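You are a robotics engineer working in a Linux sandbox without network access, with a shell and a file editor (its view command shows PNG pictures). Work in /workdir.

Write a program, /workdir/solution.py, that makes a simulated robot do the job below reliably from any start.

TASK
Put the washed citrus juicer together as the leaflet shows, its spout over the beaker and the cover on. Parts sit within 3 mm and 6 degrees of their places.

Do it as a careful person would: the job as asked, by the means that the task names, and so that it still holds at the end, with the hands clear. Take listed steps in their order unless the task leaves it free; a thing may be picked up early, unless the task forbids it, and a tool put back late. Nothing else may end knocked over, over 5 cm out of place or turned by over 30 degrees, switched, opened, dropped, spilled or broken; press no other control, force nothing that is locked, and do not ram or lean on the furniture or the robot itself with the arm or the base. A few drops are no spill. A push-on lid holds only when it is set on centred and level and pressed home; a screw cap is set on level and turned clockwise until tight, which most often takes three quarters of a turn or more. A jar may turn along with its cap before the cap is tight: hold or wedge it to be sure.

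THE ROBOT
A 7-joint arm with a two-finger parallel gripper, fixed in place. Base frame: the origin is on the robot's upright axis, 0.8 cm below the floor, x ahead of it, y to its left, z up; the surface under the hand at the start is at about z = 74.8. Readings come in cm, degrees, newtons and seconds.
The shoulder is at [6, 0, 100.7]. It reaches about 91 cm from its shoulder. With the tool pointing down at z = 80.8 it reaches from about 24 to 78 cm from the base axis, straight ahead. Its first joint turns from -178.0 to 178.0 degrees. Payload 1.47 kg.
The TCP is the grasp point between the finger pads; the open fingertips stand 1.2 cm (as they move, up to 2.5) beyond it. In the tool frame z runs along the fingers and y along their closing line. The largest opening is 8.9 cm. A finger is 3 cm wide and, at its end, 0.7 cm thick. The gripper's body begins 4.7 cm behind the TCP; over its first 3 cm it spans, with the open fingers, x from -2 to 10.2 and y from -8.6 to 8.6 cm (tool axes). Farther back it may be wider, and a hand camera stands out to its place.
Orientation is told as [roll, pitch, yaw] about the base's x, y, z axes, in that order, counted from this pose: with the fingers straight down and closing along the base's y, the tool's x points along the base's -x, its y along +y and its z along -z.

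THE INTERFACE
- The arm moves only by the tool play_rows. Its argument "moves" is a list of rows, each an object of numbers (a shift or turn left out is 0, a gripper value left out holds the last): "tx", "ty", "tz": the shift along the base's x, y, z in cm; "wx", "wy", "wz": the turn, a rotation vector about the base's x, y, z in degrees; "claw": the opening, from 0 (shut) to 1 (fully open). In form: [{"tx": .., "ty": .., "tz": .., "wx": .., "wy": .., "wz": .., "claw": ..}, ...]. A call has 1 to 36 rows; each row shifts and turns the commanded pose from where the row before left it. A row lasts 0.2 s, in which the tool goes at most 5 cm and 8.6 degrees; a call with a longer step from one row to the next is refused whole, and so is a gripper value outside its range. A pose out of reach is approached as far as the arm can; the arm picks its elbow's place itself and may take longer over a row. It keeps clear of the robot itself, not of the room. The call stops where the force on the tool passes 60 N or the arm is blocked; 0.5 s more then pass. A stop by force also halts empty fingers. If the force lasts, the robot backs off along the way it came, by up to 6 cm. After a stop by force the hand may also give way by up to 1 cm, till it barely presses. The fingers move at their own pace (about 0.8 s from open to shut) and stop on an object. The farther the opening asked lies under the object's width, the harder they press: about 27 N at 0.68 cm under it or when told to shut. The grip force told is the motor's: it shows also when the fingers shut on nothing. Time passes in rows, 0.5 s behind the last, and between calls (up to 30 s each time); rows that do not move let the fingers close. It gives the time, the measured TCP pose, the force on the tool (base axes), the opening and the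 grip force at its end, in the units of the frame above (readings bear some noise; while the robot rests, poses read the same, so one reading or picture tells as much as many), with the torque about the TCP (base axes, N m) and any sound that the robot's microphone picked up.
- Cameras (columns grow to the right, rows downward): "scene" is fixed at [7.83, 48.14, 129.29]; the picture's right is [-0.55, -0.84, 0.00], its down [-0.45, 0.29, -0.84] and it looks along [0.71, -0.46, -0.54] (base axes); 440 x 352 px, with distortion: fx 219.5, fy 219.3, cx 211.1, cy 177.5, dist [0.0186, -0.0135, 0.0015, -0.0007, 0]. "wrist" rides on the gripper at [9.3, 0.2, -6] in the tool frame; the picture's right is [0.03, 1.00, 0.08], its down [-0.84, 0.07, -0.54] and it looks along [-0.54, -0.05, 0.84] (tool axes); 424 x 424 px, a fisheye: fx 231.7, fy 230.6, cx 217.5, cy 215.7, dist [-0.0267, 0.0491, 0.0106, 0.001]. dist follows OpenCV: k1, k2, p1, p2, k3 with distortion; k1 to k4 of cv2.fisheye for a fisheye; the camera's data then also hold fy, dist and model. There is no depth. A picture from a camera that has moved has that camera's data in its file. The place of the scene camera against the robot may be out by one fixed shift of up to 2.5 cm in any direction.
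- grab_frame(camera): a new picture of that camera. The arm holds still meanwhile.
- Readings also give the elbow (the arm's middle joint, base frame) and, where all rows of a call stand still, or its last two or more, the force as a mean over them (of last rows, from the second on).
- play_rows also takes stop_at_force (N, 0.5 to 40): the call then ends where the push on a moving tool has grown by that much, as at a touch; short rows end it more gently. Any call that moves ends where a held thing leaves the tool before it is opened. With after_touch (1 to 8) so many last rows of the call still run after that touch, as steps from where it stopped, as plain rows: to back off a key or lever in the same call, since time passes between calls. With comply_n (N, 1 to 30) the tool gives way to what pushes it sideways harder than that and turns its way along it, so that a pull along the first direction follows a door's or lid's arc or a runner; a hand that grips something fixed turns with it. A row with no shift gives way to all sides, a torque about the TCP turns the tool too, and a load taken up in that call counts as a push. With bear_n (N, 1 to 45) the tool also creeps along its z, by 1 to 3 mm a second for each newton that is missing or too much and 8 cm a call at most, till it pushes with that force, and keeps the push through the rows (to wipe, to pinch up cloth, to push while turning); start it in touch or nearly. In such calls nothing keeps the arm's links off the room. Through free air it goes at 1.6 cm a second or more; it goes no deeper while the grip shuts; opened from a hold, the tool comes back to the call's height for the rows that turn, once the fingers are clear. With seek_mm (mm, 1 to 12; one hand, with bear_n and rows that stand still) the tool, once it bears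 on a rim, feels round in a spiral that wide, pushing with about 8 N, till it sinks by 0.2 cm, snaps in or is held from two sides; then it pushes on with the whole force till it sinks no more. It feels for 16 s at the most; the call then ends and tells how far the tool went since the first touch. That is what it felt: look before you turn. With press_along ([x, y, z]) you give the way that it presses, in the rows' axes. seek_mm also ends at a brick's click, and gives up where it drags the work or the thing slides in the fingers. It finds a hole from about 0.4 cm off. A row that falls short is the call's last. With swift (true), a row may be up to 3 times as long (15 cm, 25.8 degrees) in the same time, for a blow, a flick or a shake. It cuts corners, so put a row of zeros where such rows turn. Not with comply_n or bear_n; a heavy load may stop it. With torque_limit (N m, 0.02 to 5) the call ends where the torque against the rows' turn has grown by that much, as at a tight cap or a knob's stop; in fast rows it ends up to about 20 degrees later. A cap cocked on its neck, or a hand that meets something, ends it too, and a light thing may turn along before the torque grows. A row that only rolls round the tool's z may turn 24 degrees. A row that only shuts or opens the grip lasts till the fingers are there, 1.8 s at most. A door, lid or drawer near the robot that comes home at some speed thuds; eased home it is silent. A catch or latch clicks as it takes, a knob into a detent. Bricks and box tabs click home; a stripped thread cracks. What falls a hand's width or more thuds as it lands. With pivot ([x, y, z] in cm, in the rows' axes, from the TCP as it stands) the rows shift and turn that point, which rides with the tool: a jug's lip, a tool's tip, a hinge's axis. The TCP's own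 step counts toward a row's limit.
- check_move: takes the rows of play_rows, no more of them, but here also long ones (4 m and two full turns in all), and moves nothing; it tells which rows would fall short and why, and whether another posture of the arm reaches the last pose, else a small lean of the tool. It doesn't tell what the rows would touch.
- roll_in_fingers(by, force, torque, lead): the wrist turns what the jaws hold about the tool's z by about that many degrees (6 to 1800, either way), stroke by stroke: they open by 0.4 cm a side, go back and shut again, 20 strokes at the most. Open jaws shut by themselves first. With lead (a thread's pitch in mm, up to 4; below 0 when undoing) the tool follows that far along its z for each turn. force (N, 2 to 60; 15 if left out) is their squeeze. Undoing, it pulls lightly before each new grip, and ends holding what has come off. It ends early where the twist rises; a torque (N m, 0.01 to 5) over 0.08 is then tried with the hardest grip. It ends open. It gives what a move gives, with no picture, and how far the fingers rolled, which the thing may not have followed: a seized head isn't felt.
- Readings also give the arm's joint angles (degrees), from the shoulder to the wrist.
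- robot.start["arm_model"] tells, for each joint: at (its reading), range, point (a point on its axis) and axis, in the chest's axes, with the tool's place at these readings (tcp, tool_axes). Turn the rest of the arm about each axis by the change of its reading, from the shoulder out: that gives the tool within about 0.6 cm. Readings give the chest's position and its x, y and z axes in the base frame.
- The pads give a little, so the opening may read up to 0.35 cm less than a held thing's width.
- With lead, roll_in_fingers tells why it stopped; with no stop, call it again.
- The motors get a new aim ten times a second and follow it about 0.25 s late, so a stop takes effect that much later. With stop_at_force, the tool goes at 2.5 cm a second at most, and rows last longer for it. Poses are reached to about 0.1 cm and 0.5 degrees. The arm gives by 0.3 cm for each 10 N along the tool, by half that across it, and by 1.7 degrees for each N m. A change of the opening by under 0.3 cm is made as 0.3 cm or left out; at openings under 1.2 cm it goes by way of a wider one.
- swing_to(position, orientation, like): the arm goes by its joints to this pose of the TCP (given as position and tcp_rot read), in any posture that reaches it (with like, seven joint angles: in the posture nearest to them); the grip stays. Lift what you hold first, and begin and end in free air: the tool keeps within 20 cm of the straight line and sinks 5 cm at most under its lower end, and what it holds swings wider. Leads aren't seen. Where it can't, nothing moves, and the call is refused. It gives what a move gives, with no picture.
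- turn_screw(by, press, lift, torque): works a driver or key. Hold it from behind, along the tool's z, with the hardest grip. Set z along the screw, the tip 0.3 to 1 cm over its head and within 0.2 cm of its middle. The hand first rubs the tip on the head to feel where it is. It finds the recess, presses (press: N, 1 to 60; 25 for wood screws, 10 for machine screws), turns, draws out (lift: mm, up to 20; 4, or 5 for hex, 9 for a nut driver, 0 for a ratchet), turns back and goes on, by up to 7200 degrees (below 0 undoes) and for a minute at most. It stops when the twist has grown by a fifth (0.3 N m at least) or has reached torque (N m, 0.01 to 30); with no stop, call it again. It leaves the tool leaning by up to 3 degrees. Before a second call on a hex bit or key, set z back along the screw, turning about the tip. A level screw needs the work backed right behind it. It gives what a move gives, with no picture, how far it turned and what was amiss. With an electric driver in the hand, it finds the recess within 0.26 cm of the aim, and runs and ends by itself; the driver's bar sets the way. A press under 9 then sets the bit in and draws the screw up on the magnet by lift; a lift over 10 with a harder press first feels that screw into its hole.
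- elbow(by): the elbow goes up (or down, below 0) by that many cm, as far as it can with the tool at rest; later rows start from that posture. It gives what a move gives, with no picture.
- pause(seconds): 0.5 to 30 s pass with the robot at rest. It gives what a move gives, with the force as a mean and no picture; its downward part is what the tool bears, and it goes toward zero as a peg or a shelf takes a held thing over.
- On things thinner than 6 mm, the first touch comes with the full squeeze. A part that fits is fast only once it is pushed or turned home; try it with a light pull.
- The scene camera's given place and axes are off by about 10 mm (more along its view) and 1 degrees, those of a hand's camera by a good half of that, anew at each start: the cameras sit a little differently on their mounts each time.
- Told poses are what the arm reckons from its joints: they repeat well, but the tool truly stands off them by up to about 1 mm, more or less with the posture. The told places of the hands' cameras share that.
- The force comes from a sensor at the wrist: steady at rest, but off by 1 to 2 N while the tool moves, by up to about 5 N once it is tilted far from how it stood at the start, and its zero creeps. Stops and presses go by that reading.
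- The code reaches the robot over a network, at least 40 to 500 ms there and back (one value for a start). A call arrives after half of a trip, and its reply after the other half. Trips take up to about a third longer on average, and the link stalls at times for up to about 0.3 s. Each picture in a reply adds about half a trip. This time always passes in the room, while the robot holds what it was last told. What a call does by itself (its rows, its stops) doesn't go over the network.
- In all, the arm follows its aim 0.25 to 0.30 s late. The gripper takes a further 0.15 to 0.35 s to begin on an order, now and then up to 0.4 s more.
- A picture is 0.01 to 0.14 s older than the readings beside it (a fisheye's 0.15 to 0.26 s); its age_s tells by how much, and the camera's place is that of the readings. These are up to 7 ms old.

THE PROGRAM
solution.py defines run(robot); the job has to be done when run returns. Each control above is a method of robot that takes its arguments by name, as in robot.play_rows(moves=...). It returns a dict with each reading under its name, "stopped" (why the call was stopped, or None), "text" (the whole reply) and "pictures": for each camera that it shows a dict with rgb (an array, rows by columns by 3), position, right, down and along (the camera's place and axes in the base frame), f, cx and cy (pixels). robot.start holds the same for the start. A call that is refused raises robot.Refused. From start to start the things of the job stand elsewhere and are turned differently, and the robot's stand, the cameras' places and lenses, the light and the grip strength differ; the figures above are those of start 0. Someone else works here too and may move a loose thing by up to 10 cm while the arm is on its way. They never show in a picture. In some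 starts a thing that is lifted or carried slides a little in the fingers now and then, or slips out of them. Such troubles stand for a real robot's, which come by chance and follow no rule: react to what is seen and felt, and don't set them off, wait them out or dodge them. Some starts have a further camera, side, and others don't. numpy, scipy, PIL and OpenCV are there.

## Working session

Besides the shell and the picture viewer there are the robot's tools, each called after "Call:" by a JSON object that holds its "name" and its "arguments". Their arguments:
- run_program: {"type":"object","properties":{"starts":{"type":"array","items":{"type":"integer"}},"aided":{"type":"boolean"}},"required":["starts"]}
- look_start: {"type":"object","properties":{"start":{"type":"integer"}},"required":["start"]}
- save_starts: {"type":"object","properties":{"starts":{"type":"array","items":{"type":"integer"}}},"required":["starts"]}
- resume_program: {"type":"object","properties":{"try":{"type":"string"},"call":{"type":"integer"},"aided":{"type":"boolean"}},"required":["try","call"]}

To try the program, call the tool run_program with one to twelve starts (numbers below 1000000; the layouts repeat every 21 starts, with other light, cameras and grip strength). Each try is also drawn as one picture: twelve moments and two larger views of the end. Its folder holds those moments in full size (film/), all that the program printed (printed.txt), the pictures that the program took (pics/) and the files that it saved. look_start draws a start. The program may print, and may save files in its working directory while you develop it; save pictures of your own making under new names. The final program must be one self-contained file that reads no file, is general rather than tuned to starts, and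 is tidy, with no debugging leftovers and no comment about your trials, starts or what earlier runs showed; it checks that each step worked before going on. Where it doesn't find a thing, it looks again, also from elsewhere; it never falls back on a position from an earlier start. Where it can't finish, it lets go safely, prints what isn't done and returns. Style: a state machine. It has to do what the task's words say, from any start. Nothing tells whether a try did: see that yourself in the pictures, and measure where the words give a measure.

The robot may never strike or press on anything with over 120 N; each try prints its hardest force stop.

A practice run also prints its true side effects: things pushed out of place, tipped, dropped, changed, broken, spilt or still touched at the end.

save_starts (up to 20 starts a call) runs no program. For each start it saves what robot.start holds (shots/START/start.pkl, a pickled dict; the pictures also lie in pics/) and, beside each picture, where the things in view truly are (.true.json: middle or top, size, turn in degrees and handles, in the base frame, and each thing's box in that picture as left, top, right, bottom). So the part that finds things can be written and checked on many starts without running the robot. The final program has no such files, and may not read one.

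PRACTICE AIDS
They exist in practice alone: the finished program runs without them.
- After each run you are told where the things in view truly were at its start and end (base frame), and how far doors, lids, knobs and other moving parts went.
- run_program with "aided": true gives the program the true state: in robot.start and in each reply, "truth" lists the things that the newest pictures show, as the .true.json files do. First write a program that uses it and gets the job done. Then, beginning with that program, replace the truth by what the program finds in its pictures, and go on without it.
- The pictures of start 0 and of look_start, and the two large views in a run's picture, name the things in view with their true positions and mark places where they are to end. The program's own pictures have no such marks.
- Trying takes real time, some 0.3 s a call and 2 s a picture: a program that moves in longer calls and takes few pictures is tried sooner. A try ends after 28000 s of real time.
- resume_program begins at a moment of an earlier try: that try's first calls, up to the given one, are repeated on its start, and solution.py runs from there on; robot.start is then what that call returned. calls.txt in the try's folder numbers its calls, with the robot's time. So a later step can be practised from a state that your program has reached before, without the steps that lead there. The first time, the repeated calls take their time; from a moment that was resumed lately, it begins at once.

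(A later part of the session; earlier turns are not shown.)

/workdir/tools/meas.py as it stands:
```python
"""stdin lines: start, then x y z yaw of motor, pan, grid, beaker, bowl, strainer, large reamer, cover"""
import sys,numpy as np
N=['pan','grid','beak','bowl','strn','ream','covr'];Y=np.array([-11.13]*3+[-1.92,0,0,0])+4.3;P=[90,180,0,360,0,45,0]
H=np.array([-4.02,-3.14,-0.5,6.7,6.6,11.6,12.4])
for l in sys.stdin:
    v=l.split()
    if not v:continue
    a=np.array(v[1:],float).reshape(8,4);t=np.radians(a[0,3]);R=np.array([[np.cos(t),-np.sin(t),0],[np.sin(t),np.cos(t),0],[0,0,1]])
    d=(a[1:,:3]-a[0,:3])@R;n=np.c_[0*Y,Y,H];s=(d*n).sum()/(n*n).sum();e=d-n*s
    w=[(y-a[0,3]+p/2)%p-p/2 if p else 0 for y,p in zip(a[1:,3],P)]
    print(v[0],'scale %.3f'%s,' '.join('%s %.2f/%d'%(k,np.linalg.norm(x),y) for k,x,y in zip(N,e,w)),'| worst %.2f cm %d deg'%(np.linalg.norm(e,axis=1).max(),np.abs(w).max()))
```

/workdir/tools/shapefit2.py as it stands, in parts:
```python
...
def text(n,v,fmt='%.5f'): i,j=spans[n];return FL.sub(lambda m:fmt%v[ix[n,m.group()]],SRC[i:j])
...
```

```bash
cd /workdir && python3 tools/meas.py <<'E'
63 47.4 5.3 80.4 -78 40.6 3.8 76.4 -168 40.7 3.7 77.3 102 40.6 3.8 79.9 121 49.7 5.9 87.1 -78 51.5 6.3 87.0 -148 51.5 6.2 92.0 151 51.7 6.2 92.8 -79
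64 56.6 -2.2 78.8 -76 50.0 -3.9 74.8 -166 50.1 -3.9 75.7 105 49.9 -4.0 78.3 -105 58.9 -1.5 85.6 -75 60.8 -1.0 85.4 -52 60.8 -1.1 90.5 -30 60.8 -1.0 91.3 -46
65 63.1 -7.8 80.4 76 70.1 -9.6 76.2 75 70.2 -9.6 77.1 76 70.2 -9.6 79.8 -39 60.7 -7.1 87.4 75 58.8 -6.6 87.3 -154 58.8 -6.6 92.5 30 58.8 -6.6 93.4 -61
66 43.7 -1.6 80.9 -58 37.6 -5.4 76.6 32 37.5 -5.4 77.5 122 37.4 -5.5 80.3 -29 45.9 -0.3 87.9 -57 47.6 0.8 87.8 -131 47.6 0.9 93.1 -58 47.5 0.9 93.9 122
67 55.0 5.8 79.2 -143 50.9 11.3 75.3 -143 51.0 11.4 76.1 37 51.0 11.3 78.7 -68 56.5 4.1 85.9 -144 57.7 2.5 85.8 -25 57.7 2.5 90.8 82 57.6 2.5 91.6 144
69 54.9 1.4 80.0 45 59.9 -3.6 75.9 -135 59.9 -3.7 76.8 45 59.9 -3.6 79.5 -83 53.2 3.3 87.0 44 51.8 4.8 86.8 -47 51.8 4.6 92.0 44 51.8 4.7 92.8 -77
70 49.0 -15.9 80.2 29 52.3 -21.8 76.3 119 52.3 -21.9 77.1 28 52.2 -21.8 79.7 -143 47.9 -13.7 86.9 29 47.0 -12.1 86.8 -38 47.1 -12.1 91.7 -62 47.1 -12.1 92.5 136
72 62.5 2.6 79.8 120 68.7 6.3 75.5 30 68.6 6.4 76.4 -60 68.6 6.2 79.2 -144 60.2 1.3 86.9 120 58.5 0.3 86.7 -39 58.6 0.3 92.0 -60 58.5 0.3 92.9 7
81 50.7 -6.1 80.0 177 51.1 0.6 76.1 -93 51.1 0.6 76.9 177 51.0 0.6 79.5 -97 50.6 -8.4 86.7 177 50.6 -10.3 86.6 159 50.5 -10.4 91.5 -48 50.6 -10.4 92.3 -44
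89 52.7 5.7 79.0 174 53.4 12.4 75.0 -96 53.3 12.3 75.9 174 53.4 12.4 78.5 152 52.5 3.4 85.7 174 52.3 1.5 85.6 -151 52.3 1.4 90.6 -140 52.3 1.5 91.4 124
92 54.8 45.1 80.3 127 60.6 49.3 76.1 37 60.6 49.3 77.0 127 60.6 49.3 79.8 -121 52.7 43.7 87.4 127 51.1 42.5 87.3 112 51.1 42.4 92.5 36 51.2 42.3 93.4 -95
97 56.2 -8.3 79.4 78 63.5 -9.9 75.0 -13 63.5 -9.9 76.0 -103 63.5 -9.9 78.8 114 53.7 -7.6 86.7 77 51.7 -7.2 86.6 -41 51.6 -7.1 92.0 -102 51.7 -7.2 92.9 39
E
ls runs/049_start63; cat runs/049_start{67,69,97}/printed.txt
```

```text
63 scale 1.003 pan 0.13/0 grid 0.18/0 beak 0.13/0 bowl 0.11/0 strn 0.16/0 ream 0.12/4 covr 0.09/0 | worst 0.18 cm 4 deg
64 scale 1.006 pan 0.09/0 grid 0.18/1 beak 0.14/0 bowl 0.14/1 strn 0.16/0 ream 0.06/1 covr 0.16/0 | worst 0.18 cm 1 deg
65 scale 1.050 pan 0.08/-1 grid 0.15/0 beak 0.17/0 bowl 0.11/-1 strn 0.14/0 ream 0.16/-1 covr 0.14/0 | worst 0.17 cm 1 deg
66 scale 1.056 pan 0.06/0 grid 0.12/0 beak 0.21/0 bowl 0.11/1 strn 0.09/0 ream 0.12/0 covr 0.14/0 | worst 0.21 cm 1 deg
67 scale 0.998 pan 0.13/0 grid 0.19/0 beak 0.12/0 bowl 0.21/-1 strn 0.17/0 ream 0.17/0 covr 0.13/0 | worst 0.21 cm 1 deg
69 scale 1.037 pan 0.07/0 grid 0.11/0 beak 0.02/0 bowl 0.17/-1 strn 0.26/0 ream 0.08/-1 covr 0.17/0 | worst 0.26 cm 1 deg
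70 scale 0.993 pan 0.10/0 grid 0.07/-1 beak 0.09/0 bowl 0.15/0 strn 0.11/0 ream 0.18/-1 covr 0.18/0 | worst 0.18 cm 1 deg
72 scale 1.055 pan 0.12/0 grid 0.26/0 beak 0.16/0 bowl 0.14/0 strn 0.10/0 ream 0.06/0 covr 0.08/0 | worst 0.26 cm 0 deg
81 scale 0.990 pan 0.11/0 grid 0.07/0 beak 0.08/0 bowl 0.09/0 strn 0.15/0 ream 0.06/0 covr 0.13/0 | worst 0.15 cm 0 deg
89 scale 0.994 pan 0.05/0 grid 0.19/0 beak 0.05/0 bowl 0.08/0 strn 0.08/0 ream 0.10/1 covr 0.10/0 | worst 0.19 cm 1 deg
92 scale 1.054 pan 0.15/0 grid 0.14/0 beak 0.14/0 bowl 0.15/0 strn 0.16/0 ream 0.09/-1 covr 0.08/0 | worst 0.16 cm 1 deg
97 scale 1.089 pan 0.06/-1 grid 0.06/-1 beak 0.08/0 bowl 0.16/-1 strn 0.15/0 ream 0.23/0 covr 0.15/0 | worst 0.23 cm 1 deg
calls.txt
film
film.png
pics
printed.txt
solution.py
carry: the way up ended early: stopped in row 6: the held thing left the tool; the commanded pose is now the measured one
The juicer is put together.
carry: the way up ended early: stopped in row 5: the held thing left the tool; the commanded pose is now the measured one
The juicer is put together.
carry: the way up ended early: stopped in row 6: the held thing left the tool; the commanded pose is now the measured one
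The juicer is put together.
```

View /workdir/runs/049_start97/film.png

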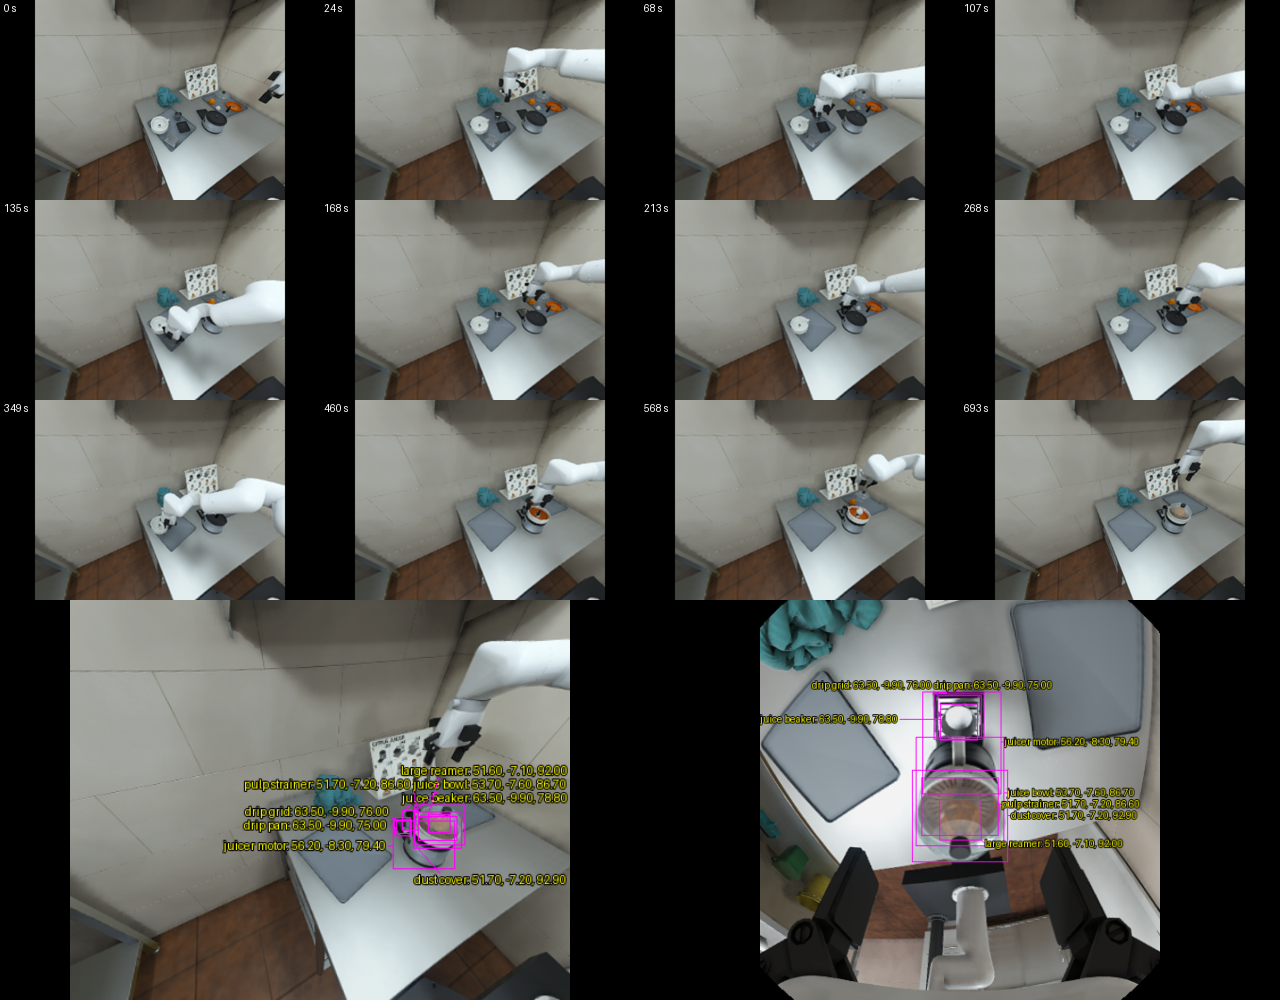

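View /workdir/runs/049_start81/film.png

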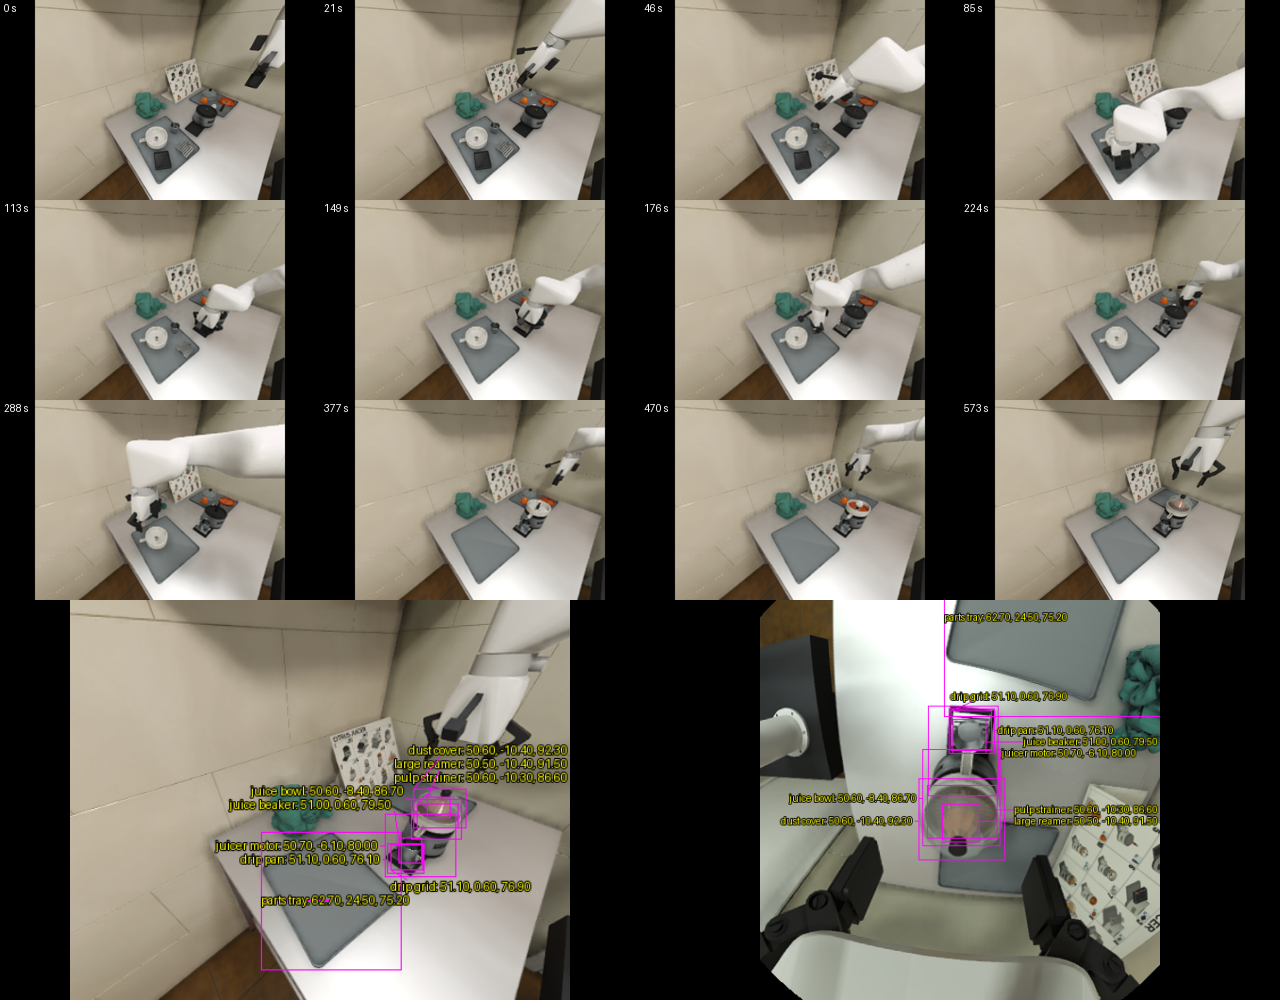

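```bash
cd /workdir && cmp solution.py runs/049_start63/solution.py && echo same; grep -nE "DEV|trace\(|open\(|pickle|truth|imwrite|np\.load|np\.save" solution.py; grep -n "^import\|^from" solution.py; grep -niE "#.*(start [0-9]|trial|run [0-9]|earlier)" solution.py; head -5 runs/049_start67/calls.txt | cut -c1-260; for s in 67 69 97; do echo == $s; grep -n -i -B4 "left the tool" runs/049_start$s/calls.txt | cut -c1-260; done; echo == 81; head -30 runs/049_start81/calls.txt | cut -c1-200
```

```text
same
9:from dataclasses import dataclass, replace
10:from functools import cached_property, lru_cache
11:from itertools import product
12:from operator import itemgetter
14:import cv2
15:import numpy as np
16:from numpy.linalg import inv, norm
17:from scipy.ndimage import gaussian_filter1d, maximum_filter
18:from scipy.spatial import ConvexHull
19:from scipy.spatial.transform import Rotation
1 3.0 s swing_to
2 4.1 s pause
3 4.1 s grab_frame
4 7.4 s swing_to
5 8.4 s pause
== 67
== 69
== 97
== 81
1 3.3 s swing_to
2 4.4 s pause
3 4.5 s grab_frame
4 7.8 s swing_to
5 8.9 s pause
6 9.0 s grab_frame
7 12.3 s swing_to
8 13.4 s pause
9 13.5 s grab_frame
10 19.3 s swing_to
11 20.4 s pause
12 20.5 s grab_frame
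13 20.7 s grab_frame
14 24.7 s swing_to
15 25.8 s pause
16 25.9 s grab_frame
17 29.2 s swing_to
18 30.3 s pause
19 30.4 s grab_frame
20 33.6 s swing_to
21 34.8 s pause
22 34.9 s grab_frame
23 39.4 s swing_to
24 40.5 s pause
25 40.6 s grab_frame
26 42.5 s swing_to
27 43.6 s pause
28 43.7 s grab_frame
29 46.1 s swing_to
30 47.2 s pause
```

```bash
cd /workdir && python3 - <<'E'
import difflib,os
def seq(s): return [l.split() for l in open(f'runs/049_start{s}/calls.txt')]
for s in (67,69,97):
    a=seq(s)
    print(s,''.join({'swing_to':'S','pause':'.','grab_frame':'g','play_rows':'r'}.get(x[3],'?') for x in a))
for s in (70,):
    a=seq(s)
    print(s,''.join({'swing_to':'S','pause':'.','grab_frame':'g','play_rows':'r'}.get(x[3],'?') for x in a))
from PIL import Image,ImageDraw
for s in (67,69,97):
    d=f'runs/049_start{s}/pics'
    f=sorted(x for x in os.listdir(d) if x.endswith('wrist.png'))
    print(s,len(f))
    W=12;T=128
    im=Image.new('RGB',(W*T,((len(f)+W-1)//W)*T))
    for i,x in enumerate(f):
        t=Image.open(f'{d}/{x}').convert('RGB').resize((T,T));ImageDraw.Draw(t).text((2,2),x[:3],fill=(255,255,0))
        im.paste(t,((i%W)*T,(i//W)*T))
    im.save(f'v/sheet049_{s}.png')
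E
```

```text
67 S.gS.gS.gS.gS.gS.gS.gS.gS.gS.grr.gr.grr.gS.gr.grrrrr.gS.grr.gr.grr.grrr.gS.gS.gS.gS.grr.gr.grr.gS.gr.grr.grr.grrrrr.gS.grr.gr.grr.gS.gr.grr.grrr.gS.grr.gr.grrrrrrrrrrrr.gS.gr.grr.grrrrrrr.gS.gS.grr.gr.grr.gS.gr.grr.grrr.gS.gS.gS.grr.gr.grr.grS.gr.grr.grrr.gS.grr.gr.grr.gS.gr.grr.grrr.gS.grr.gr.grr.gS.gr.grr.grrr.gS.grr.gr.grr.gS.gr.grr.grrr.gS.gS.gr
69 S.gS.gS.gS.gS.gS.gS.gS.gS.gS.grr.gr.grr.grrr.gS.gS.gS.gS.grr.gr.grr.gS.gr.grrrrr.gS.grr.gr.grr.gS.gr.grr.grrrrr.gS.grr.gr.grr.gS.gr.grr.grrr.gS.grr.gr.grrrrrrrrrrrr.gS.gr.grr.grr.grrrrrrr.gS.gS.grr.gr.grr.gS.gr.grr.grrr.gS.gS.gS.grr.gr.grr.gS.gr.grr.grrr.gS.grr.gr.grr.gS.gr.grr.grrr.gS.grr.gr.grr.gS.gr.grr.grrr.gS.grr.gr.grr.gS.gr.grr.grrr.gS.gS.gr
97 S.gS.gS.gS.gS.gS.gS.gS.gS.gS.grr.gr.grr.gS.gr.grrrrr.gS.grr.gr.grr.gS.gr.grr.grrrrr.gS.grr.gr.grr.gS.gr.grr.grrr.gS.grr.gr.grrrrrrrrrrrr.gS.gr.grr.grrrrrrr.gS.gS.grr.gr.grr.gS.gr.grr.grrr.gS.gS.gS.grrr.gr.grr.gS.gr.grr.grrr.gS.grr.gr.grr.gS.gr.grr.grrr.gS.grr.gr.grr.grrr.gS.gS.gS.gS.grr.gr.grr.gS.gr.grr.grrr.gS.grr.gr.grr.gS.gr.grr.grrr.gS.gS.gr
70 S.gS.gS.gS.gS.gS.gS.gS.gS.gS.grr.gr.grr.gS.gr.grrrrr.gS.grr.gr.grr.gS.gr.grr.grrr.gS.grr.gr.grr.gS.gr.grr.grrrrr.gS.grr.gr.grrrrrrrrrrrr.gS.gr.grr.grrrrrrr.gS.gS.grr.gr.grr.gS.gr.grr.grrr.gS.gS.gS.grr.gr.grr.gS.gr.grr.grrr.gS.grr.gr.grr.gS.gr.grr.grrr.gS.grr.gr.grr.gS.gr.grr.grrr.gS.grr.gr.grr.gS.gr.grr.grrr.gS.gS.gr
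67 95
69 95
97 94
```

```bash
cd /workdir && python3 - <<'E'
import os
from PIL import Image,ImageDraw
T=250
im=Image.new('RGB',(6*T,3*T))
for r,s in enumerate((67,69,97)):
    a=''.join({'swing_to':'S','pause':'.','grab_frame':'g','play_rows':'r'}.get(l.split()[3],'?') for l in open(f'runs/049_start{s}/calls.txt'))
    k=a.index('grrr.gS.gS.gS.gS')
    n=a[:k].count('g')
    d=f'runs/049_start{s}/pics'
    f=sorted(x for x in os.listdir(d) if x.endswith('wrist.png'))
    off=len(f)-a.count('g')
    for i,j in enumerate((-2,0,1,5,7,9)):
        x=f[n+off+j]
        t=Image.open(f'{d}/{x}').convert('RGB').resize((T,T));ImageDraw.Draw(t).text((2,2),f'{s} {x[:3]}',fill=(255,255,0))
        im.paste(t,(i*T,r*T))
im.save('v/slips049.png')
E
```

```text
(no output)
```

View /workdir/v/slips049.png

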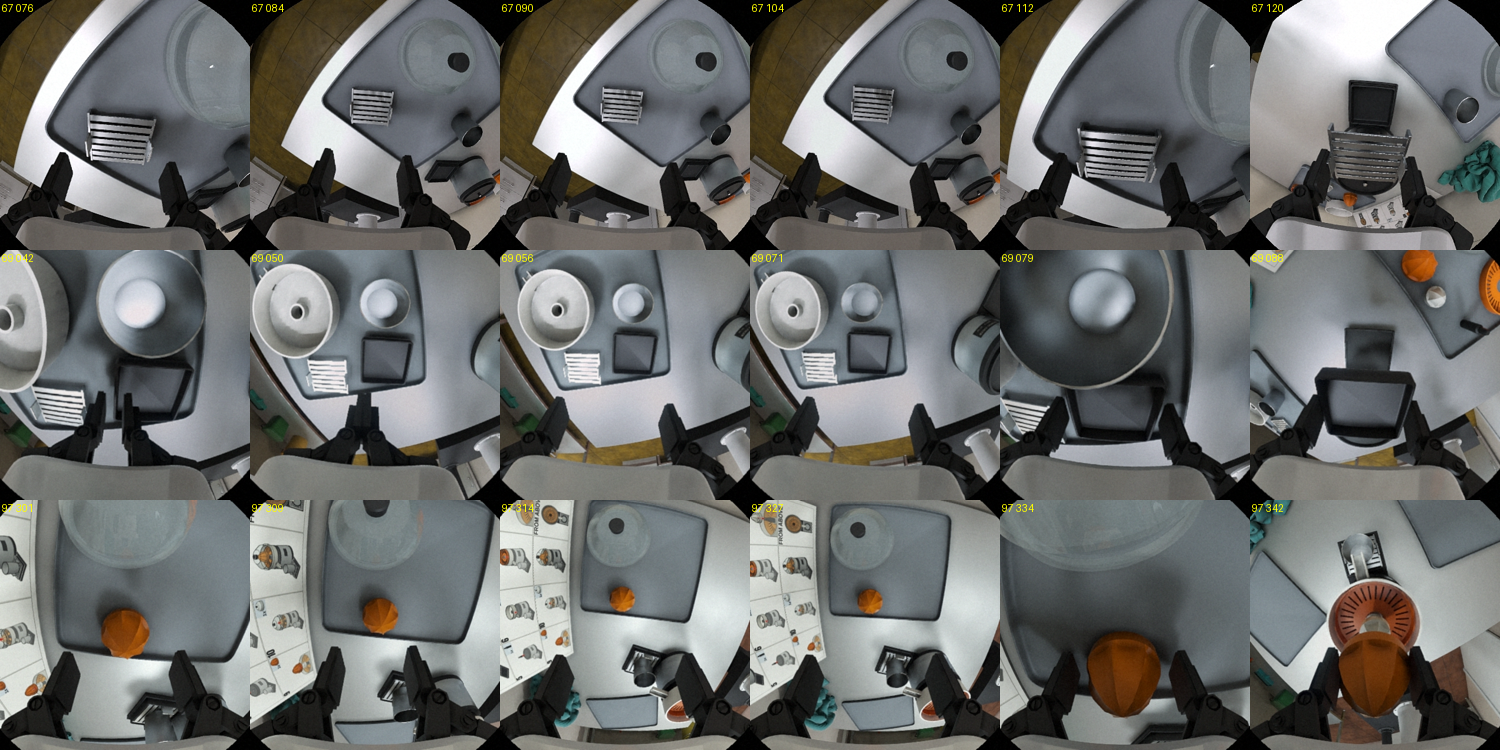

